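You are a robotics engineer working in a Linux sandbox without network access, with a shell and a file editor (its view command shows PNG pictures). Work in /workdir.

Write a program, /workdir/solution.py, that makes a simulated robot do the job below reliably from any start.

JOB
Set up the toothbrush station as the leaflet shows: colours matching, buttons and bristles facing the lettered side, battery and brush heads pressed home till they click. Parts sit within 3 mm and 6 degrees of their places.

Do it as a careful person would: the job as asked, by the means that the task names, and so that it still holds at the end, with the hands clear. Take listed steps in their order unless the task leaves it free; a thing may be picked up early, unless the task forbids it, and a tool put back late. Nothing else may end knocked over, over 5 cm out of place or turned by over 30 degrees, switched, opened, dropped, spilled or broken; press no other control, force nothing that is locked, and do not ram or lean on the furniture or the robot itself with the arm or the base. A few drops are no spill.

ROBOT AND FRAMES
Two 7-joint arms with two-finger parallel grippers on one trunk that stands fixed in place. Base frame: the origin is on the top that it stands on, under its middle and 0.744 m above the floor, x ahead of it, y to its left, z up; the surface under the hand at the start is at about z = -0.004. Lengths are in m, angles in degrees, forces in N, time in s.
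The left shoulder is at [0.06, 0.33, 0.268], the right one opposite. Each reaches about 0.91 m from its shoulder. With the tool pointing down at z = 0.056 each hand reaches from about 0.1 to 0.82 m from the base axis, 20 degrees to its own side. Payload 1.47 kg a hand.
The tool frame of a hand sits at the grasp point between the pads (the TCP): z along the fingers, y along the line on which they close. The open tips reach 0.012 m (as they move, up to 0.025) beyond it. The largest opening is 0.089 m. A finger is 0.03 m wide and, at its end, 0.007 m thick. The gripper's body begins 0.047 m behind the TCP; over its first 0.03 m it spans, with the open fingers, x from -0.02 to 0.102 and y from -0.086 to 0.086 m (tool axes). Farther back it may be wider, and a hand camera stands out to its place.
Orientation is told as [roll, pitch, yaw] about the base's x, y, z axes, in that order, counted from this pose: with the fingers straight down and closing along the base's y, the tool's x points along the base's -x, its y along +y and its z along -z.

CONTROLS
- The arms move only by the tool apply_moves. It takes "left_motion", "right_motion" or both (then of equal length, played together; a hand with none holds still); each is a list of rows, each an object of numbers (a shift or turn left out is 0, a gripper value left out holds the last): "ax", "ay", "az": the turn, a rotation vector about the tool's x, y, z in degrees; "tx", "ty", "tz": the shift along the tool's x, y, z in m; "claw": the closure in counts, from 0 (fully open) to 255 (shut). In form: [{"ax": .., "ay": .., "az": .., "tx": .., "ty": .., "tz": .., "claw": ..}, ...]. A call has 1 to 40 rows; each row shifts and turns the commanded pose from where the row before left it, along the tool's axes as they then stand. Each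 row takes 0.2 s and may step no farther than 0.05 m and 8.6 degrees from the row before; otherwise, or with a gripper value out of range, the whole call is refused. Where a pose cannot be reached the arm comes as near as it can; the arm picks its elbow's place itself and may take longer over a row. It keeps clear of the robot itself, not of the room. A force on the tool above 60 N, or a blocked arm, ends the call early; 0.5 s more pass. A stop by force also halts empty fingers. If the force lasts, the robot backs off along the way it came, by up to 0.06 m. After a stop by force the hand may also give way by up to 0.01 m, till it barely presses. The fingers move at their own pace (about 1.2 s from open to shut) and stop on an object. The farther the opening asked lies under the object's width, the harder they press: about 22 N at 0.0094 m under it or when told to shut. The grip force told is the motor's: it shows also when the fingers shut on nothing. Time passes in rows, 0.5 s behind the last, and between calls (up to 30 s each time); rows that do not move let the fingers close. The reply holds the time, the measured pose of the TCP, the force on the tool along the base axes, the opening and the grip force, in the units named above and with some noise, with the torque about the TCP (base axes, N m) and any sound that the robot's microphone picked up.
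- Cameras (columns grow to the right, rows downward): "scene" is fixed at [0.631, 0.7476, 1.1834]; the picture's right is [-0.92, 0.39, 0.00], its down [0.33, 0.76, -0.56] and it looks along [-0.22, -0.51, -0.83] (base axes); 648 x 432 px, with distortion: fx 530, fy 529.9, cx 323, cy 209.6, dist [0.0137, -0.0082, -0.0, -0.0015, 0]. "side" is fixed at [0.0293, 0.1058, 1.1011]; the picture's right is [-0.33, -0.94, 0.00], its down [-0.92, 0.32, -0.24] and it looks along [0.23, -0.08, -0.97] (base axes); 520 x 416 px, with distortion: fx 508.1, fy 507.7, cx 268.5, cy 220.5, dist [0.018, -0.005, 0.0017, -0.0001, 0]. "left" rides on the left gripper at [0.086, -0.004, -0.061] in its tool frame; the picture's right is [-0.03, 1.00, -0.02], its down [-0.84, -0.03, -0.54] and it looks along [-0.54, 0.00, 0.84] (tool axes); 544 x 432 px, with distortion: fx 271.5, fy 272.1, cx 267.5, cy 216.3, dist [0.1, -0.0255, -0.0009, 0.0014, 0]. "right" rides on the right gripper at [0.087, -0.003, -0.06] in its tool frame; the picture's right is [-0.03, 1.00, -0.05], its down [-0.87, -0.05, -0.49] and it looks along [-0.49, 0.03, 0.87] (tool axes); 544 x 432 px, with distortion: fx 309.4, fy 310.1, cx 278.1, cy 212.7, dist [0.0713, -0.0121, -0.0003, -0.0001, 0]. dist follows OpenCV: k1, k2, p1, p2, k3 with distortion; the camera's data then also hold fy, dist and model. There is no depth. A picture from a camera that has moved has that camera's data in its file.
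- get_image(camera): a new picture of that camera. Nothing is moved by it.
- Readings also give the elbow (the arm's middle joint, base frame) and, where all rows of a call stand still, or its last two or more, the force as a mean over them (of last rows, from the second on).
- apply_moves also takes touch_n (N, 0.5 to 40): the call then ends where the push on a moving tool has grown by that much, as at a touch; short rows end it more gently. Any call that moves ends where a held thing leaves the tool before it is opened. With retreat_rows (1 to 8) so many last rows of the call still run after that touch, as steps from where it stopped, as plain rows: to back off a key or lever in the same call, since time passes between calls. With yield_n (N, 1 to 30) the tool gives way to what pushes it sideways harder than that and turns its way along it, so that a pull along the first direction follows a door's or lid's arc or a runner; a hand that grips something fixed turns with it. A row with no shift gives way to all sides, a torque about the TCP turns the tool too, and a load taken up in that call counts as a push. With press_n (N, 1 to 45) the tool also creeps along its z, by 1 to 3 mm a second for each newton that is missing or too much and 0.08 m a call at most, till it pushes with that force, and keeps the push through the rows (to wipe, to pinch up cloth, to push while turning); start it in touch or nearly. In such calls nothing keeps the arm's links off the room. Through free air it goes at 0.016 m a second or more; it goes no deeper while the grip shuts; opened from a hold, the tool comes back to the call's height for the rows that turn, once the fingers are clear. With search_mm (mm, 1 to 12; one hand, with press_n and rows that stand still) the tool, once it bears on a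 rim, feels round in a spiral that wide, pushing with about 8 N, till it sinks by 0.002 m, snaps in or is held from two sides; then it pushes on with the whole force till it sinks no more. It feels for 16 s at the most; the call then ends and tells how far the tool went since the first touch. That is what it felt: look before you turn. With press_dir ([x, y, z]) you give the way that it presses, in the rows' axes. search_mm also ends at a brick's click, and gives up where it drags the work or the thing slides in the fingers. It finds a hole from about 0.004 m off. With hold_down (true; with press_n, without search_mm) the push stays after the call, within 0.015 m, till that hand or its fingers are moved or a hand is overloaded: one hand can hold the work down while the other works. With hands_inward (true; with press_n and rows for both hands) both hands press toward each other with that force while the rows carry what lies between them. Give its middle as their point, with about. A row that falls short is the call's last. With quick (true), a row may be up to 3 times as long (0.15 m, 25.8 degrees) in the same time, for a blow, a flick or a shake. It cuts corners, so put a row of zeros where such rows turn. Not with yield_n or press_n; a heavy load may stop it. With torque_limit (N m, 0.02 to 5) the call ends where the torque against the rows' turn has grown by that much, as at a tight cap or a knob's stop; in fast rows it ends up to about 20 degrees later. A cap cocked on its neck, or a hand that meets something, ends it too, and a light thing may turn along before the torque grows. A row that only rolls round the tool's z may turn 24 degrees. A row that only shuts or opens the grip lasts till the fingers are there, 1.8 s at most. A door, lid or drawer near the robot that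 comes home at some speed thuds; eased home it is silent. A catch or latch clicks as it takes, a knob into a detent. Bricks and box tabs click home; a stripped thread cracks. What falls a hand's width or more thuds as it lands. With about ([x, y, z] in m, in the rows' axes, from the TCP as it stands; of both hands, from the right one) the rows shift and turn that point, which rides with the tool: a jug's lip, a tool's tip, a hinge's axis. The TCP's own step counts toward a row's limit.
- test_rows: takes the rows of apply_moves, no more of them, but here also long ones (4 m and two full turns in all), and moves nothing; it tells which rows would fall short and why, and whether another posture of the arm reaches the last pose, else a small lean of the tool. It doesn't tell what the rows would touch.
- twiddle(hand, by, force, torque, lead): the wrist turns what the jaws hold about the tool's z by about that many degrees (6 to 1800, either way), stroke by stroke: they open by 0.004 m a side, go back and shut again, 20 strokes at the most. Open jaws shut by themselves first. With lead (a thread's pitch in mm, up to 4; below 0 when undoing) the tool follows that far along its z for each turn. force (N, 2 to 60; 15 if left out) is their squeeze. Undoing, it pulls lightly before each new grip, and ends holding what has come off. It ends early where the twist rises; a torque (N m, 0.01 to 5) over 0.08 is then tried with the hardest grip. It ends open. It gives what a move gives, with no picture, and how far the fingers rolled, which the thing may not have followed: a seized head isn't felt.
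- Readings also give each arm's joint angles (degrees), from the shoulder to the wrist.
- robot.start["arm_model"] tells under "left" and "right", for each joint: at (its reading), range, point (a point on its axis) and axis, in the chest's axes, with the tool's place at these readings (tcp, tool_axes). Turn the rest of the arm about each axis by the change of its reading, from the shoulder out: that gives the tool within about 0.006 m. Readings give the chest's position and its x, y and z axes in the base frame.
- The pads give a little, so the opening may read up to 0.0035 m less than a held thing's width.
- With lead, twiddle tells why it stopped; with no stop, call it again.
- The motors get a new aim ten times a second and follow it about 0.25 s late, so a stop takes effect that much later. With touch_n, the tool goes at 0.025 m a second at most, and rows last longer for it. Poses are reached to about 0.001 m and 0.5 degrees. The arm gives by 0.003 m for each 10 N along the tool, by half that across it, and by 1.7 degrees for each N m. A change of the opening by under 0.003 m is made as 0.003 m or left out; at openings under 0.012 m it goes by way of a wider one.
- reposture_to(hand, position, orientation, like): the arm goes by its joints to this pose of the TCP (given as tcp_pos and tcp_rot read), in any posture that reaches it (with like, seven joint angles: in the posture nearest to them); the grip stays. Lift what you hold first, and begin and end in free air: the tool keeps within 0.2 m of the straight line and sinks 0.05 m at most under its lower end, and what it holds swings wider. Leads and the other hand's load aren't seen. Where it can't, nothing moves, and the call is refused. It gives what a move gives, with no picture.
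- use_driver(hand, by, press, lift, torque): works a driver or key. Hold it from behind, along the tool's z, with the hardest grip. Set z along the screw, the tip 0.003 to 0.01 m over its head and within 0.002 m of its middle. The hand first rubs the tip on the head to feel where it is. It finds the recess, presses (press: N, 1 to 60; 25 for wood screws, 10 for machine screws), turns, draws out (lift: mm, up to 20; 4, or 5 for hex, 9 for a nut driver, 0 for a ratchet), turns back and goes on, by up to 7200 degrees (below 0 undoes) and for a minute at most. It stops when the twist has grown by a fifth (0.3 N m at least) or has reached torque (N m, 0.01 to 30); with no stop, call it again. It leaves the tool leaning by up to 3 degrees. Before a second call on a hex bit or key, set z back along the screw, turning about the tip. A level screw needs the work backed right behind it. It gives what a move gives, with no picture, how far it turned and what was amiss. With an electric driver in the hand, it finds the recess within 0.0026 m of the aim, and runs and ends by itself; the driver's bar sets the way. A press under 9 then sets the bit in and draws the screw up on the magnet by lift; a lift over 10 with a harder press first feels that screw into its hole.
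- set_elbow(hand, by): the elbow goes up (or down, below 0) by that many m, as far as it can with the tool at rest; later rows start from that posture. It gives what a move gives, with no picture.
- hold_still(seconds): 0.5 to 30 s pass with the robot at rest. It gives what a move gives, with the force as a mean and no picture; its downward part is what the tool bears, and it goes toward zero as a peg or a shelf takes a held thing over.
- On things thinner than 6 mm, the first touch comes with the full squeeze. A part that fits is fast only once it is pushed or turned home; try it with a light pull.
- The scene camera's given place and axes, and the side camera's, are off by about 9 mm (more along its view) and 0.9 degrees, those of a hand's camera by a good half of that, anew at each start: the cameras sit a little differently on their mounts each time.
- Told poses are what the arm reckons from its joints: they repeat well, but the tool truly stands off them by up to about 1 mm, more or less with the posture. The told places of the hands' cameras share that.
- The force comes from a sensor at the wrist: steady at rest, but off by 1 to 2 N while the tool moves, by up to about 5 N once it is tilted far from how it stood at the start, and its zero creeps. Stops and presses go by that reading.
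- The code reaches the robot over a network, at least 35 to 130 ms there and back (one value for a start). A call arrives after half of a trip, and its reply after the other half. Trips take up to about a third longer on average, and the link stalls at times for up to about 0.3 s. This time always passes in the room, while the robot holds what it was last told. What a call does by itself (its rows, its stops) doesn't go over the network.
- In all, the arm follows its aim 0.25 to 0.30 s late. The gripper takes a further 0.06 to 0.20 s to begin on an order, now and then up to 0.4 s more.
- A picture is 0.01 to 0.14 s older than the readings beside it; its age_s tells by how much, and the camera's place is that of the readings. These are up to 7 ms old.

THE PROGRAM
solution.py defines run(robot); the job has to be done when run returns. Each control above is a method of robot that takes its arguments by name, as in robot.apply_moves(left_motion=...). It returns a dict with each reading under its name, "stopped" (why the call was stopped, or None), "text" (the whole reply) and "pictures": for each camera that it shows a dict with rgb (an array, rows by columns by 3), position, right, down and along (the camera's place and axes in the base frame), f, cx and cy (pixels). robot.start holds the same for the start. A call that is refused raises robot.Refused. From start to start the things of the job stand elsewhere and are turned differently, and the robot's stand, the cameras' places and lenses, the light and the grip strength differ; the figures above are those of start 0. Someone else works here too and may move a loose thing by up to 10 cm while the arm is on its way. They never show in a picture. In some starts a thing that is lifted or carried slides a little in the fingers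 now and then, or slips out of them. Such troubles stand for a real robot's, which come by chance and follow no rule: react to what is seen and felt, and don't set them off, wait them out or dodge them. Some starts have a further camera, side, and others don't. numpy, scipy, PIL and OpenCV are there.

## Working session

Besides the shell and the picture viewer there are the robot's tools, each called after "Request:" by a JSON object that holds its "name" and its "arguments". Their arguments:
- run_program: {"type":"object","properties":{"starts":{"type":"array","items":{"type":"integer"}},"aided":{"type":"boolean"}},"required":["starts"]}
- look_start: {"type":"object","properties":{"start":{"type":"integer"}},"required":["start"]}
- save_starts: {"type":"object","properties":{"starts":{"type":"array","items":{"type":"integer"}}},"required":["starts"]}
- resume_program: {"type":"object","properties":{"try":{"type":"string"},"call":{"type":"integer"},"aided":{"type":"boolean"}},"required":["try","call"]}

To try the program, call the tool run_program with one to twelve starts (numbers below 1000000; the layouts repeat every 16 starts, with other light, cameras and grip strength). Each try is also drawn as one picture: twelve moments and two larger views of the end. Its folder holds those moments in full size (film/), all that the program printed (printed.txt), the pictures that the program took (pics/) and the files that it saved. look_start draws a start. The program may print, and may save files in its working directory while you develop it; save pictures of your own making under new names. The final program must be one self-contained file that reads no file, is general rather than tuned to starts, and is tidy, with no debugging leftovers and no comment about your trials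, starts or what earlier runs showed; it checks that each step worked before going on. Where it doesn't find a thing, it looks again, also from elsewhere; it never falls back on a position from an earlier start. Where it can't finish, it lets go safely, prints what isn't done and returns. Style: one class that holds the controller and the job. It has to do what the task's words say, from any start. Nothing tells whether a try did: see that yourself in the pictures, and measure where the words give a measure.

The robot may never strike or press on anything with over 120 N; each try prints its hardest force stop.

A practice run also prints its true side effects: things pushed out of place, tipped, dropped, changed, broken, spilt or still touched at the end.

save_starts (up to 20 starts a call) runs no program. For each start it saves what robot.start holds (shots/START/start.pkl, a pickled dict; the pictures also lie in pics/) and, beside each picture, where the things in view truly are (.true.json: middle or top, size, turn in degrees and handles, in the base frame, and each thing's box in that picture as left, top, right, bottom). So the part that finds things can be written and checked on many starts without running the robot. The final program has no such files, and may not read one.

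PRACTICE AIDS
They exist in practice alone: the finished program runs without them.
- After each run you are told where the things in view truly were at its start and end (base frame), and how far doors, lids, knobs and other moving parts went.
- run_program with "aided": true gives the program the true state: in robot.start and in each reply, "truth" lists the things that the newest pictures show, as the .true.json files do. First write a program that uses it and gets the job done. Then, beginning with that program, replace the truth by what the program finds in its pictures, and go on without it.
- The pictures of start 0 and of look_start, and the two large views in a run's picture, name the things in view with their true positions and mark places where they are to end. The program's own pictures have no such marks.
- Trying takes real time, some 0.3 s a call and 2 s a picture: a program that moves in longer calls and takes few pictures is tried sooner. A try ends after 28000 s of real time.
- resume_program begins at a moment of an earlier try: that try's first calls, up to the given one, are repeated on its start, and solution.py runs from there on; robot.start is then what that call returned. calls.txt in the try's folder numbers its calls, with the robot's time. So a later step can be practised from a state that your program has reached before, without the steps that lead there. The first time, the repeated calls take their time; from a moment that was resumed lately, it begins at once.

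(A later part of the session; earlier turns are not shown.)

```bash
cd /workdir && cat src/e_arm.py src/f_control.py
```

```text
# ---------------------------------------------------------------- hand and arm

WIDEST = 0.0887
PAD = 0.016  # half the width of a finger
GIVE = 0.0003  # how far the arm yields to a newton, at least
FIRM = 48  # the hardest press, in newtons
# Where a part is tried that meets a rim: along and across the fingers, in mm.
PECKS = (((0, 0), (-1.3, 0), (1.3, 0), (0, -1.2), (0, 1.2)),
         ((0, 0), (-1.2, -1.1), (1.2, 1.1), (-1.2, 1.1), (1.2, -1.1), (-2.6, 0), (2.6, 0)),
         ((0, 0),))


def tip_reach(opening):
    """How far the fingertips reach beyond the TCP; they swing on 55 mm links."""
    return 0.0252 - 0.055 + np.sqrt(0.055 ** 2 - (opening / 2 - 0.009) ** 2)


def hand_solids(opening):
    """The fingers and the body of a hand, in its tool frame."""
    g, t = opening / 2 / MM, tip_reach(opening) / MM
    fingers = [block(UNSEEN, (-x, x), (s * (g + near), s * (g + far)), (t - back, t - front))
               for x, near, far, front, back in ((16, 0, 7, 0, 42), (9, 0, 14, 10, 50),
                                                 (15, 0, 19, 39, 62), (8, 15, 33, 50, 72),
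                                                 (8, 30, 50, 60, 92)) for s in (-1, 1)]
    body = [block(UNSEEN, (-27, 27), (-52, 52), (-110, -46)),
            block(UNSEEN, (-59, -25), (-17, 17), (-120, -81)),
            block(UNSEEN, (68, 114), (-19, 19), (-100, -56)),
            block(UNSEEN, (30, 80), (-12, 12), (-125, -88)),
            block(UNSEEN, (-44, 44), (-50, 50), (-290, -85))]
    return fingers, body


def hand_balls(opening):
    """Balls that fill a hand: their middles, their radii and which belong to the fingers."""
    fingers, body = hand_solids(opening)
    rows = []
    for solid in fingers + body:
        radius = solid.half.min() if solid is body[-1] else min(solid.half.min(), 0.013)
        axes = [np.linspace(-h, h, int(np.ceil(1.15 * h / radius)) + 1) for h in solid.half - radius]
        rows += [(*(solid.at + middle), radius, any(solid is f for f in fingers))
                 for middle in itertools.product(*axes)]
    rows = np.array(rows)
    return rows[:, :3], rows[:, 3], rows[:, 4] > 0


def make_arm(start, hand):
    model = start["arm_model"][hand]
    chest = shift(*start["chest position"])
    chest[:3, :3] = np.transpose(start["chest axes"])
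    tool = shift(*model["tcp"])
    tool[:3, :3] = np.transpose(model["tool_axes"])
    return Record(side=SIDES[hand], at=np.array(model["at"]), range=np.array(model["range"]),
                  points=apply(chest, model["point"]), tool=chest @ tool,
                  axes=unit(np.array(model["axis"]) @ chest[:3, :3].T))


def arm_frames(arm, joints):
    """The joints' axes and points and the tool's pose, for rows of joint angles."""
    frame = np.tile(np.eye(4), (len(joints), 1, 1))
    axes, points = [], []
    for axis, point, angles in zip(arm.axes, arm.points, np.radians(joints - arm.at).T):
        axes.append(frame[:, :3, :3] @ axis)
        points.append(frame[:, :3, :3] @ point + frame[:, :3, 3])
        step = np.tile(np.eye(4), (len(joints), 1, 1))
        step[:, :3, :3] = Rotation.from_rotvec(np.outer(angles, axis)).as_matrix()
        step[:, :3, 3] = point - step[:, :3, :3] @ point
        frame = frame @ step
    return np.stack(axes, 1), np.stack(points, 1), frame @ arm.tool


def postures(arm, poses):
    """Joint angles with the elbow on top for tool poses, the joints' points and the misses."""
    bearing = heading((poses[:, :3, 3] - 0.25 * poses[:, :3, 2] - arm.points[0]).T)
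    joints = np.tile([0.0, -30, 0, 120, 0, 80, 0], (len(poses), 1))
    joints[:, 0] = -arm.side * bearing
    joints[:, 6] = arm.side * wrap(heading(poses[:, :3, 1].T) + 90 - bearing)
    for index in range(20):
        axes, points, tools = arm_frames(arm, joints)
        turns = Rotation.from_matrix(poses[:, :3, :3] @ tools[:, :3, :3].transpose(0, 2, 1))
        error = np.hstack([poses[:, :3, 3] - tools[:, :3, 3], 0.3 * turns.as_rotvec()])
        rates = np.dstack([np.cross(axes, tools[:, None, :3, 3] - points), 0.3 * axes])
        if index == 10:
            joints[:, 6] = wrap(joints[:, 6])
        wish = joints * [1, 1, 0, 1, 1, 1, 1]
        wish[:, 6] = wish[:, 6].clip(*(arm.range[6] + [10, -10]))
        pull = np.where(wish != joints, 0.05 * (index >= 10), 0.0)
        pull[:, 2] = 2e-4
        step = np.linalg.solve(rates @ rates.transpose(0, 2, 1) + (pull + 3e-4)[..., None] * np.eye(7),
                               rates @ error[..., None] + (pull * np.radians(wish - joints))[..., None])
        joints += np.degrees(step[..., 0] / np.maximum(1, np.abs(step).max(1) / 0.45))
    return joints, points, np.linalg.norm(error, axis=1)


def shortfall(gaps_left, wished):
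    """The cost of a gap: none from the wished size on, and forbidding where there is none."""
    return 4 * np.clip(1 - gaps_left / wished, 0, None) ** 2 + 20 * (gaps_left < 0)


def room_left(room, points, radii):
    return room.tree.query(points, distance_upper_bound=0.12)[0].clip(max=0.12) - radii


def hand_cost(room, poses, opening, finger_gap=0.008):
    """How tight it is for a hand at each of some poses."""
    middles, radii, is_finger = hand_balls(opening)
    points = middles @ poses[:, :3, :3].transpose(0, 2, 1) + poses[:, None, :3, 3]
    free = room_left(room, points, radii)
    above = np.minimum(free, points[..., 2] - radii - room.level) - 0.004
    return shortfall(free[:, is_finger].min(1), finger_gap) + shortfall(above[:, ~is_finger].min(1), 0.025)


def arm_cost(room, arm, poses):
    """How awkward each of some poses is for the arm, and the wrist's roll there."""
    joints, points, miss = postures(arm, poses)
    forearm = np.stack([points[:, 3] + t * (points[:, 4] - points[:, 3]) for t in (0, 0.5, 0.75, 1)], 1)
    free = np.minimum(room_left(room, forearm, 0.052), forearm[..., 2] - 0.06 - room.level).min(1)
    spare = np.minimum(joints - arm.range[:, 0], arm.range[:, 1] - joints).min(1)
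    bent = np.minimum(joints[:, 5] - 2, 160 - joints[:, 5])
    cost = (shortfall(free, 0.035) + shortfall(spare - 2, 20) / 2 + shortfall(bent, 25) / 2
            + shortfall(joints[:, 3] - 12, 30) + ramp(joints[:, 1], -65, -85)
            + (joints[:, 2] / 40) ** 2 + (joints[:, 4] / 70) ** 2 + 30 * (miss > 0.006))
    return cost, joints[:, 6]


def work_cost(room, arm, poses, opening):
    """The cost of working at each of some poses, with the way up from there, and the wrist's roll."""
    poses = np.array(poses)
    above = raised(poses, 0.04)
    away = np.array([gate(pose, pose[2, 3] + 0.08) for pose in above])
    cost, roll = arm_cost(room, arm, poses)
    tightness = np.max([hand_cost(room, p, opening) for p in (poses, above, away)], axis=0)
    return tightness + np.maximum(cost, arm_cost(room, arm, away)[0]), roll


def points_down(tool):
    """Tells whether a pose of the tool will do to put something down."""
    return lean(tool) > 117 and abs(tool[2, 1]) < 0.2


def gate(pose, height, pull=0.0):
    """The pose from which a hand comes down: higher, drawn back and nearer the table's middle."""
    rise = max(0.0, height - pose[2, 3])
    across = pull * unit(np.array([0.38, 0.6 * pose[1, 3]]) - pose[:2, 3])
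    return shift(*(across - pose[:2, 2] * min(rise, 0.1)), rise) @ pose


def within_reach(arm, pose):
    """A pose, drawn toward the shoulder if the arm would be too stretched there."""
    inward = unit((arm.points[0] - pose[:3, 3]) * [1, 1, 0])
    trials = np.array([shift(*pull * inward) @ pose for pull in np.arange(0, 0.3, 0.015)])
    joints, _, miss = postures(arm, trials)
    return trials[np.argmax((miss < 0.003) & (joints[:, 3] > 42))]


def swing(arm, first, last, spin):
    """Poses that lead round the shoulder from one pose to another, turning by about spin."""
    yaw = heading(last[:3, 1]) - heading(first[:3, 1])
    yaw = spin + wrap(yaw - spin)
    tilt = untwist(inverse(first) @ turn("z", -yaw) @ last)
    start, end = (np.array([np.hypot(*p[:2]), heading(p), p[2]])
                  for p in (first[:3, 3] - arm.points[0], last[:3, 3] - arm.points[0]))
    length = np.linalg.norm((end - start) * [1, np.radians(max(start[0], end[0])), 1])
    count = int(max(length / 0.044, np.hypot(yaw, np.degrees(np.linalg.norm(tilt[3:]))) / 7.9)) + 1
    poses = []
    for t in np.arange(1, count + 1) / count:
        radius, bearing, z = start + t * (end - start)
        poses.append(placed(turn("z", t * yaw) @ first @ twist(t * tilt),
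                            arm.points[0] + around(np.radians(bearing), radius, z)))
    return poses


def rows_through(poses):
    steps = [untwist(inverse(first) @ second) for first, second in zip(poses, poses[1:])]
    return [dict(zip(("tx", "ty", "tz", "ax", "ay", "az"), map(float, (*s[:3], *np.degrees(s[3:])))))
            for s in steps]


def touches():
    """Poses of the tool, upright or leaning, whose shut fingertips rest on the origin."""
    corners = [(x, y, tip_reach(0)) for x in (-0.015, 0.015) for y in (-0.007, 0.007)]
    eighths = range(0, 360, 45)
    for (slant, toward), yaw in itertools.product([(0, 0), *itertools.product((15, 30, 45), eighths)], eighths):
        tool = turn("z", toward) @ turn("y", slant) @ tool_pose((0, 0, 0), yaw)
        tips = apply(tool, corners)
        yield placed(tool, -tips[tips[:, 2] < tips[:, 2].min() + MM].mean(0))


def grasps(thing, scale, hold, dip=0.008, edge=0.0):
    """Ways to take a thing where it is, with the fingertips at this height on it.

    If it lies, they dip so far under its axis; at half its length it may be taken endwise.
    It is held so far toward the pads' edge.
    """
    pose = placed(levelled(thing), thing.pose[:3, 3])
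    points, spot = apply(pose, thing.skin * scale), apply(pose, UP * hold * scale)
    floor, height = points[:, 2].min(), np.ptp(points[:, 2])
    if lean(pose) < 45 or lean(pose) > 135:
        yaws = heading(pose[:3, 1]) + np.array(thing.spins)
    else:
        spot[2] = max(floor + 0.003, spot[2] - dip)
        yaws = heading(pose[:3, 2]) + np.array(SQUARE if hold == thing.length / 2 else OPPOSITE)
    for yaw in yaws:
        local = apply(inverse(shift(*spot) @ turn("z", yaw)), points)
        width = np.ptp(local[(np.abs(local[:, 0]) < PAD) & (local[:, 2] > -0.003), 1])
        for pitch in (0, -15, 15, -30, 30, -36, 42, 53) if width < WIDEST - 0.009 else ():
            tool = tool_pose(spot, yaw, pitch)
            slope = tool[2, 0]
            lack = floor + 0.0015 + PAD * abs(slope) - spot[2]
            aside = np.clip(lack / max(abs(slope), 0.01), 0, 0.01) * np.sign(pitch * 1.0)
            lift = max(0, lack - aside * slope)
            tool = thing.pose @ inverse(pose) @ raised(tool @ shift(x=aside), lift)
            tool = shift(*edge * np.cross(tool[:3, 1], UP)) @ tool
            yield Record(tool=tool @ shift(z=-tip_reach(width)), width=width, pitch=pitch,
                         spin=wrap(yaw - heading(pose[:3, 1])), hold=hold, loss=lift / height)


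# ---------------------------------------------------------------- the robot at work

class StationSetup:
    """The controller and the job. A step that goes wrong raises RuntimeError and is tried anew."""

    def __init__(self, robot):
        self.robot, self.reading = robot, robot.start
        self.hands = {}
        for name in SIDES:
            self.hand = self.hands[name] = Record(name=name, arm=make_arm(robot.start, name),
                                                  correction=np.eye(4), failures=[])
            self.hand.aim = self.tool()
            self.hand.mount = inverse(self.tool()) @ camera_pose(robot.start["pictures"][name])
        self.base = Record(name="base", solids=BASE, skin=skin(BASE, 5 * MM), carrier="base",
                           pose=None, done=True, cramped=False)
        self.parts = make_parts()
        self.things = {thing.name: thing for thing in (self.base, *self.parts)}
        self.scale, self.level = 0.96, 0.0
        self.variation = 0.0  # shifts the places from which it looks, when it has to look again
        self.heights = np.zeros(GROUND.shape[:2])
        self.trunk = skin(TRUNK, 0.01)
        self.load = self.dropped = self.trouble = None
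        self.ready = self.clicked = self.upset = self.finished = False

    # ------------------------------------------------------------ moving and sensing

    def read(self, name):
        return np.array(self.reading[f"{self.hand.name}_{name}"], float)

    def tool(self):
        pose = shift(*self.read("tcp_pos"))
        pose[:3, :3] = Rotation.from_euler("xyz", self.read("tcp_rot"), degrees=True).as_matrix()
        return pose @ turn("y", 180)

    def opening(self):
        return float(self.read("gripper_width").clip(0, WIDEST))

    def play(self, rows, **options):
        self.reading = self.robot.apply_moves(**{f"{self.hand.name}_motion": rows}, **options)
        self.clicked |= any(sound in str(self.reading.get("heard")) for sound in ("snap", "click"))

    def arrived(self, goal):
        """Tells whether the last move got to its goal, and keeps track of the commanded pose."""
        there = not self.reading["stopped"] and np.all(np.less(apart(goal, self.tool()), (0.003, 2)))
        bearing = not self.reading["stopped"] and np.linalg.norm(self.read("wrist_force")) > 7
        share = 0.0 if bearing else 0.4 if there else 1.0
        self.hand.aim = goal @ twist(share * untwist(inverse(goal) @ self.tool()))
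        if self.load:
            self.check_grip()
        return not self.reading["stopped"] and apart(goal, self.tool())[0] < 0.008

    def check_grip(self):
        """Notices by the opening if the load has slid far or is gone."""
        load, width = self.load, self.load.width
        load.width = self.opening()
        if load.width < 0.5 * width:
            load.thing.pose = shift(*(self.tool() @ load.pose)[:2, 3], self.level)
            self.dropped, self.load, load.thing.fell = load.thing, None, True
            raise RuntimeError(f"the {load.thing.name} slipped out of the fingers")
        if load.width < width - 0.002:
            raise RuntimeError(f"the {load.thing.name} slid in the fingers")

    def follow(self, poses, **options):
        """Moves through poses; tells whether it got to the last one."""
        rows = rows_through([self.hand.aim, *stepped([self.hand.aim, *poses], 0.048, 8.4)])
        for first in range(0, len(rows), 40):
            self.play(rows[first:first + 40], **options)
            if self.reading["stopped"]:
                break
        return self.arrived(poses[-1])

    def go(self, *poses, **options):
        if not self.follow(poses, **options):
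            raise RuntimeError("the hand was stopped on its way")

    def reposture(self, goal):
        """Goes by the joints to a pose, with the elbow on top; tells whether there was a way."""
        angles = Rotation.from_matrix((goal @ turn("y", 180))[:3, :3]).as_euler("xyz", degrees=True)
        like = postures(self.hand.arm, goal[None])[0][0].clip(*self.hand.arm.range.T)
        try:
            self.reading = self.robot.reposture_to(hand=self.hand.name, position=goal[:3, 3].tolist(),
                                                   orientation=angles.tolist(), like=like.tolist())
        except self.robot.Refused:
            return False
        if not self.arrived(goal):
            raise RuntimeError("the arm was stopped on its way")
        return True

    def trial(self, poses):
        """What the robot says to a way through poses, without moving."""
        poses = poses[::-1][::len(poses) // 40 + 1][::-1]
        rows = rows_through([self.hand.aim, *poses])
        return self.robot.test_rows(**{f"{self.hand.name}_motion": rows})["text"]

    def grip(self, opening):
        opening = min(opening, WIDEST)
        if opening == 0 or abs(opening - self.opening()) > 0.002:
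            self.play([{"claw": int(round(255 * (1 - opening / WIDEST)))}])

    def look(self):
        name = self.hand.name
        view = make_view(self.robot.get_image(camera=name)["pictures"][name], name)
        view.pose, view.tool, view.clear = view.told @ self.hand.correction, self.tool(), view.frame.copy()
        fingers, body = hand_solids(self.opening())
        calibrated = self.hand.correction[:3, 3].any()
        for solid in fingers + body[:1]:
            blank(view, view.clear, apply(view.tool, skin([solid], 1)), 3 if calibrated else 20)
        keep_view(self, view)
        return view

    # ------------------------------------------------------------ finding ways

    def cloud(self, thing):
        return apply(thing.pose, thing.skin * self.scale)

    def others(self, *skipped):
        """The things whose places are known, without the load and the skipped ones."""
        skipped = [thing.name for thing in skipped] + ([self.load.thing.name] if self.load else [])
        return [t for t in self.things.values() if t.pose is not None and t.name not in skipped]

    def room(self, *skipped):
        """What the working hand has to keep clear of; to a cramped part it may feel its way."""
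        heights = self.heights
        if any(thing.cramped for thing in skipped):
            heights = np.minimum(heights, 0.11 + gaps(heights < 0.1))
        heights, ground = heights[::3, ::3], GROUND[::3, ::3]
        clouds = [self.trunk, *map(self.cloud, self.others(*skipped))]
        for z in np.arange(0, heights.max(), 0.015):
            clouds.append(np.c_[ground[heights > z], heights[heights > z] - z + self.level])
        for hand in self.hands.values():
            if hand is not self.hand:
                clouds.append(apply(self.parking(hand), skin(sum(hand_solids(WIDEST), []), 0.02)))
                clouds.append(skin([lathe(UNSEEN, PARKED_ARM, (55, 275 * hand.arm.side))], 0.015))
        return Record(tree=cKDTree(np.vstack(clouds)), level=self.level)

    @staticmethod
    def parking(hand):
        return tool_pose((0.28, 0.52 * hand.arm.side, 0.38), -90 * hand.arm.side)

    def park(self):
        if apart(self.hand.aim, self.parking(self.hand))[0] > 0.01:
            self.travel(self.parking(self.hand))

    def use(self, name):
        """Parks the working hand if the other one is wanted."""
        if name != self.hand.name:
            self.park()
            self.hand = self.hands[name]

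    def use_nearer(self, point):
        if abs(point[1]) > 0.08:
            self.use("left" if point[1] > 0 else "right")

    def ceiling(self, way, margin):
        """The height of the tool at which it and its load pass over all parts near a way."""
        points = skin(sum(hand_solids(self.opening()), []), 1)
        if self.load:
            points = np.vstack([points, apply(self.load.pose, self.load.thing.skin * self.scale)])
        hang = -min((points @ pose[2, :3]).min() for pose in way)
        track = cKDTree([pose[:2, 3] for pose in way])
        tops = [self.cloud(thing)[:, 2].max() for thing in self.others()
                if track.query(self.cloud(thing)[::9, :2])[0].min() < margin]
        return max(tops + [self.level + 0.02]) + 0.025 + hang

    def route(self, goal, spin):
        """The poses between the way up from where the hand is and the way down to a goal."""
        start, arm, room = self.hand.aim, self.hand.arm, self.room()
        lowest = self.ceiling([start, *swing(arm, start, goal, spin)], 0.15)
        best, least = None, np.inf
        for extra, pull in itertools.product((0, 0.05, 0.1, 0.17, 0.25), (0, 0.06, 0.12)):
            if (cost := 3 * extra + 4 * pull) < least:
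                first, last = (within_reach(arm, gate(pose, lowest + extra, pull)) for pose in (start, goal))
                across = [first, *swing(arm, first, last, spin)]
                legs = stepped([start, first], 0.02, 9) + stepped([goal, last], 0.02, 9)
                cost += (hand_cost(room, np.array(legs), self.opening()).max()
                         + hand_cost(room, np.array(across), self.opening(), 0.025).max()
                         + self.load_cost(room, across + legs))
                if cost < least:
                    best, least = across, cost
        note("travel", round(least, 1), best[0][2, 3].round(3), "spin", round(spin))
        return best

    def travel(self, goal, beyond=()):
        """Goes up, across and down to a pose, in a posture that also reaches the poses beyond."""
        arm, joints = self.hand.arm, self.read("joint angles")
        usual, wanted = postures(arm, np.array([self.hand.aim, goal]))[0]
        way = self.route(goal, arm.side * (wanted - joints) @ [-1, 0, -1, 0, 0, 0, 1])
        strayed = np.abs(usual - joints).max() > (55 if self.load else 30)
        if strayed or "short" in self.trial([*way, goal, *beyond]):
            height = min(self.ceiling(way, 0.25), 0.3)
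            first, middle, last = (within_reach(arm, raised(pose, 0.05 + max(0, height - pose[2, 3])))
                                   for pose in (way[0], way[len(way) // 2], way[-1]))
            self.go(way[0], first)
            there = self.reposture(last) or any(self.reposture(halt) and self.reposture(last)
                                                for halt in (middle, raised(self.parking(self.hand), 0.05)))
            way = way[-1:]
            if not there or "short" in self.trial([*way, goal, *beyond]):
                self.hand.failures.append(([goal, *beyond][-1], 30))
                raise RuntimeError("the arm does not reach its goal")
        if self.load or hand_cost(self.room(), goal[None], self.opening())[0] > 4:
            self.go(*way)
            self.go(goal, touch_n=6)
        else:
            self.go(*way, goal)

    def load_cost(self, room, poses):
        if not self.load:
            return 0.0
        points = apply(self.load.pose, self.load.thing.skin[::5] * self.scale)
        return shortfall(min(room_left(room, apply(pose, points), 0.003).min() for pose in poses), 0.01)

    def ranked(self, options):
        """The options that may work, the best first; poses that have failed count against them."""
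        poses = np.array([option.poses for option in options])
        costs = np.array([option.cost for option in options])
        for failed, penalty in self.hand.failures if options else ():
            change = np.abs(poses - failed)
            alike = (change[..., :3, 3].max(2) < 0.02) & (change[..., :3, :3].max((2, 3)) < 0.12)
            costs += penalty * alike.any(1)
        return sorted((altered(option, total=cost + getattr(option, "later", 0))
                       for option, cost in zip(options, costs) if cost < 20), key=lambda option: option.total)

    def first_reachable(self, options):
        """The best of some options whose poses the robot agrees to, or None."""
        for _ in range(25):
            if not (options := self.ranked(options)):
                break
            refused = [pose for pose in options[0].poses
                       if re.search(r"no clear posture|would meet[^;]*; short by 0\.0[0-4]", self.trial([pose]))]
            if not refused:
                return options[0]
            self.hand.failures += [(pose, 30) for pose in refused]
        return None
```

```bash
cd /workdir && cat src/g_seeing.py
```

```text
    # ------------------------------------------------------------ seeing

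    def viewing(self, point, far, yaw, tilt):
        """The pose of the tool whose camera sees a point from so far, tilted off the vertical."""
        pose = tool_pose((0, 0, 0), yaw, 28 - tilt)
        sight = self.hand.mount[:3, 3] + far * turn("y", -28)[:3, 2]
        return placed(pose, point - apply(pose, sight))

    def look_at(self, point, far, yaw, tilt, thing=None):
        """A view of a point from as near to the wanted place as there is room for."""
        options = np.array(list(itertools.product(
            far + np.array([0, 0.06, 0.13, 0.22]), yaw + np.arange(-180, 180, 20),
            {tilt, max(tilt - 15, 0), max(tilt - 30, 0), tilt + 15})))
        poses = np.array([self.viewing(point, *option) for option in options])
        room = self.room()
        cost = (np.sum(((options - (far, yaw, tilt)) / (0.12, 60, 22)) ** 2, 1)
                + hand_cost(room, poses, WIDEST, 0.045) + arm_cost(room, self.hand.arm, poses)[0])
        if thing:
            eyes = (poses @ self.hand.mount)[:, None, :3, 3]
            rays = point + unit(eyes - point) * np.arange(0.03, 0.2, 0.01)[:, None]
            hiding = self.room(thing, self.base, self.things[thing.carrier])
            cost += 3 * ramp(room_left(hiding, rays, 0).min(1), 0.018, 0.006)
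        cost -= cost.min()
        best = self.first_reachable([Record(poses=[pose], cost=cost) for pose, cost in zip(poses, cost)])
        if best is None:
            raise RuntimeError("there is no place to look from")
        self.travel(best.poses[0])
        self.grip(WIDEST)
        return self.look()

    def uncovered(self, view, thing, pose=None):
        """A view without the other parts: all of them, or those that may hide a part at a pose."""
        clear, eye = view.clear.copy(), view.pose[:2, 3]
        for other in self.others(thing, self.base):
            if pose is None or thing is self.base or (
                    other.name != thing.carrier
                    and np.hypot(*other.pose[:2, 3] - eye) < np.hypot(*pose[:2, 3] - eye) - 0.005):
                blank(view, clear, self.cloud(other)[other.skin[:, 2] >= other.done * other.entry], 2)
        if self.load and self.load.thing is not thing:
            blank(view, clear, apply(view.tool @ self.load.pose, self.load.thing.skin * self.scale), 3)
        return altered(view, clear=clear)

    def deck_view(self, view, thing):
        """A view without what could be taken for a part that has fallen on the station."""
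        view, colour = self.uncovered(view, thing), thing.beacons[-1][0]
        for solid in BASE[1:]:
            if colour in (solid.colour, "white"):
                blank(view, view.clear, apply(self.base.pose, skin([solid], 0.01) * self.scale), 0)
        if colour == "white":
            outside = np.ones_like(view.clear)
            blank(view, outside, apply(self.base.pose, skin([DECK_TOP], 1) * self.scale), 0)
            view.clear[outside > 0] = 0
        return view

    def company(self, thing, pose):
        """The solids that are joined to a thing at this pose, in its frame."""
        if thing is self.base:
            return []
        solids = [altered(solid, at=solid.at + other.seat) for other in self.parts
                  if other.done and other.carrier == thing.name for solid in other.solids]
        if self.on_seat(thing, pose) and apart(pose, self.seat_of(thing, pose))[0] < 0.005:
            solids += [altered(solid, at=solid.at - thing.seat, backdrop=True)
                       for solid in self.things[thing.carrier].solids]
        return solids

    def fit(self, views, thing, pose, spread, pivot=None, yaw=0.0):
        """Fits a thing to what the others leave in sight; the spread's axes are turned by yaw."""
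        frame, solids = turn("z", yaw), thing.solids + self.company(thing, pose)
        turned = [altered(self.uncovered(view, thing, pose), pose=inverse(frame) @ view.pose)
                  for view in views]
        pivot = thing.skin.mean(0) * self.scale if pivot is None else pivot
        fit = fit_pose(turned, solids, inverse(frame) @ pose, self.scale, spread, pivot)
        keep_fit(self, views, thing, solids, pose, frame @ fit.pose, fit)
        return altered(fit, pose=frame @ fit.pose)

    def overview(self):
        """Views of the whole table."""
        views, offset = [], 0.04 * self.variation
        for name in sorted(SIDES, key=lambda name: name != self.hand.name):
            self.use(name)
            side = SIDES[name]
            for x, y in ((0.24, 0.47), (0.5, 0.45), (0.5, 0.16), (0.21, 0.16)):
                point = np.array([x + abs(offset) / 2, (y + offset) * side, 0])
                self.travel(self.viewing(point, 0.47, -90 * side, 0))
                self.grip(WIDEST)
                views.append(self.look())
        return views

    def base_views(self, sights):
        """Views of the base by both hands; a sight is a point on it, a distance, a yaw and a tilt."""
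        views = []
        for name in sorted(SIDES, key=lambda name: name != self.hand.name):
            self.use(name)
            for point, far, yaw, tilt in sights:
                point = apply(self.base.pose, np.array(point) * MM)
                views.append(self.look_at(point, far, yaw * SIDES[name], tilt))
        return views

    def calibrate_on(self, views, reaches):
        """Finds the base's pose, the kit's size, the table's height and the cameras' true mounts."""
        result = calibrate([self.uncovered(view, self.base) for view in views],
                           self.base.pose, self.scale,
                           {name: hand.correction for name, hand in self.hands.items()}, reaches)
        note("calibration", result.pose[:3, 3], heading(result.pose[:3, 0]).round(1), round(result.scale, 4), round(result.quality, 2), [(untwist(c) * [1e3, 1e3, 1e3, 57.3, 57.3, 57.3]).round(1) for c in result.corrections.values()])
        if result.quality < 0.45:
            raise RuntimeError("the station base is not seen clearly")
        self.base.pose, self.scale, self.level = result.pose, result.scale, result.pose[2, 3]
        for name, correction in result.corrections.items():
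            self.hands[name].correction = correction
        for view in views:
            view.pose = view.told @ result.corrections[view.hand]

    def get_ready(self):
        """Surveys the table and calibrates, first from afar and then from near by."""
        for self.hand in self.hands.values():
            self.go(gate(self.hand.aim, 0.4))
            if not self.reposture(self.parking(self.hand)):
                self.park()
        views = self.overview()
        self.base.pose = find_base(views, self.level)
        if self.base.pose is None:
            raise RuntimeError("the station base is not in sight")
        over = self.base_views([((0, 0, 0), 0.385, -100, 28), ((0, 0, 0), 0.345, -180, 8),
                                ((0, 0, 0), 0.385, -260, 28)])
        self.calibrate_on(views + over, (16, 12, 6, 3))
        self.map_clutter(views + over)
        for thing in sorted(self.parts, key=lambda thing: thing.least):
            thing.pose = self.search(thing, views + over, True)
        self.map_clutter(views + over)
        points = sorted([(-95, 10, 35), (-30, 0, 35), (35, 10, 35)], key=lambda p: -apply(self.base.pose, p)[1])
        near = self.base_views([(points[0], 0.16, -110, 35), (points[1], 0.2, -180, 20),
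                                (points[2], 0.16, -250, 35)])
        self.calibrate_on(over + near, (5, 3, 2, 2))
        self.ready = True
        for thing in sorted(self.parts, key=lambda thing: -thing.merit):
            if thing.pose is not None and thing.merit < thing.least + DOUBT and not self.close_in(thing):
                thing.missed.append(self.cloud(thing).mean(0))
                thing.pose, thing.merit = None, 0.0
        keep_map(self)

    def refit(self, views, thing, spread, starts=()):
        """Corrects the pose of the base or of a seated part, and of all that it carries."""
        fit = best_fit(self.fit(views, thing, pose, spread) for pose in (thing.pose, *starts) if pose is not None)
        if fit.quality > 0.25:
            change = fit.pose @ inverse(thing.pose)
            for other in self.things.values():
                if other.done and thing.name in (other.name, other.carrier, self.things[other.carrier].carrier):
                    other.pose = change @ other.pose

    def search(self, thing, views, region, least=0.0):
        """The pose of the best sighting of a part in a region, on the table or the station, or None."""
        taken = [self.trunk[self.trunk[:, 2] < 0.02], *map(self.cloud, self.others(thing, self.base))]
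        margin = 0.45 * np.ptp(thing.skin[:, :2], axis=0).min()
        region = region & (gaps(self.heights < 0.02) < 0.02) & ~footprint(np.vstack(taken), margin)
        station = gaps(footprint(self.cloud(self.base), 0.004))
        places = [(views, region & (station > 0), lift) for lift in thing.lifts]
        if thing.fell and (region & (station == 0)).any():
            bare = [self.deck_view(view, thing) for view in views]
            places += [(bare, region & (station < 0.03), lift) for lift in LEDGES]
        best, most = None, max(least, thing.least)
        known = [(spot, -0.07) for spot in thing.missed]
        if thing.pose is not None and thing.merit > thing.least + DOUBT:
            known.append((self.cloud(thing).mean(0), 0.15))
        for seen, area, lift in places:
            if lift in LEDGES and most > thing.least + DOUBT:
                break
            for rotation in thing.rests:
                rest = resting(thing, rotation, self.scale, (0, 0, self.level + lift * MM * self.scale))
                lying = lean(rest) > 45
                uneven = lift in LEDGES or (lying and thing.spins != SQUARE)
                if thing.spins == OPPOSITE and uneven and not lying:
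                    continue
                for fit in sightings(seen, thing, self.scale, area, rest, uneven):
                    middle = apply(fit.pose, thing.skin.mean(0) * self.scale)
                    merit = (fit.quality + fit.vote - 0.04 * lying - 0.05 * (lift in LEDGES)
                             + sum(bonus for spot, bonus in known if np.hypot(*(middle - spot)[:2]) < 0.025))
                    if merit > most:
                        best, most, thing.merit = fit.pose, merit, merit
                stands = thing.spins == OPPOSITE or (thing.spins == ALL_ROUND and most > thing.least + 1.5 * DOUBT)
                if stands and not thing.fell:
                    break
        note("search", thing.name, [v.index for v in views], round(most, 2), show(best))
        return best

    def map_clutter(self, views):
        """Maps what else stands on the table, from views of all of it."""
        robot = footprint(self.trunk[self.trunk[:, 2] < 0.02], 0.05)
        kit = footprint(np.vstack([self.cloud(thing) for thing in self.others()]), 0.012)
        self.heights = clutter(views, self.level, robot | kit)
        keep_map(self)

    def close_views(self, thing, farther=0.0):
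        """Two near views of a part, from its front if it has one."""
        middle = apply(thing.pose, thing.skin.mean(0) * self.scale)
        far = 0.15 + 0.55 * thing.skin[:, 2].max() + farther
        yaw = heading(-self.hand.aim[:3, 0])
        if len(thing.twins) == 1 and lean(thing.pose) < 45:
            yaws = heading(thing.pose[:3, 1]) + np.array([-35, 35])
        elif thing.mark and thing.mark[2][2] and lean(thing.pose) > 45:
            yaws = heading(thing.pose[:3, 2]) + np.array([0, 180])
        else:
            yaws = [yaw, yaw - 60 * np.sign(self.read("joint angles")[6]) * self.hand.arm.side]
        return [self.look_at(middle, far, wanted + 20 * self.variation, 35, thing)
                for wanted in sorted(yaws, key=lambda wanted: abs(wrap(wanted - yaw)))]

    def check_neighbours(self, views, thing):
        """Searches round a part for others that are in doubt or are no longer where they were."""
        for other in self.undone():
            found = None
            if other is not thing and other.pose is not None and apart(other.pose, thing.pose)[0] < 0.2:
                fit = self.fit(views, other, other.pose, (2, 2, 0, 0, 0, 0))
                if fit.share > 0.8 and fit.quality < 0.25:
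                    found = self.search(other, views, footprint(self.cloud(other), 0.15))
            elif other is not thing and other.merit < other.least + DOUBT:
                found = self.search(other, views, footprint(self.cloud(thing), 0.15), other.merit)
            other.pose = other.pose if found is None else found

    def close_in(self, thing):
        """Finds a loose part from near by; where it has been moved, first from farther off."""
        farther = 0.0
        for index in range(7):
            self.use_nearer(thing.pose[:3, 3])
            before, views = self.cloud(thing), self.close_views(thing, farther)
            found = self.search(thing, views, footprint(before, 0.15 + farther / 2))
            if found is None:
                farther, thing.fell = farther + 0.1, thing.fell or thing.merit > thing.least + DOUBT
                if farther > 0.25:
                    break
                continue
            turned = len(thing.twins) == 1 and lean(found) < 45 and apart(thing.pose, found)[1] > 30
            thing.pose = found
            if not farther and (index > 2 or not turned) and np.hypot(*(self.cloud(thing) - before).mean(0)[:2]) < 0.03:
                self.check_neighbours(views, thing)
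                return True
            farther = 0.0
        return False

    def locate(self, thing):
        """Finds a loose part near where it was, or else anywhere on the table."""
        if thing.pose is not None and self.close_in(thing):
            return
        views = self.overview()
        self.refit(views, self.base, (6, 6, 0, 0, 0, 3), [find_base(views, self.level)])
        thing.pose = self.search(thing, views, ~footprint(np.reshape(thing.missed, (-1, 3)), 0.03))
        if thing.pose is not None:
            self.map_clutter(views)
            if self.close_in(thing):
                return
            thing.missed.append(self.cloud(thing).mean(0))
        thing.pose, thing.fell = None, True
        raise RuntimeError(f"the {thing.name} is not in sight")
```

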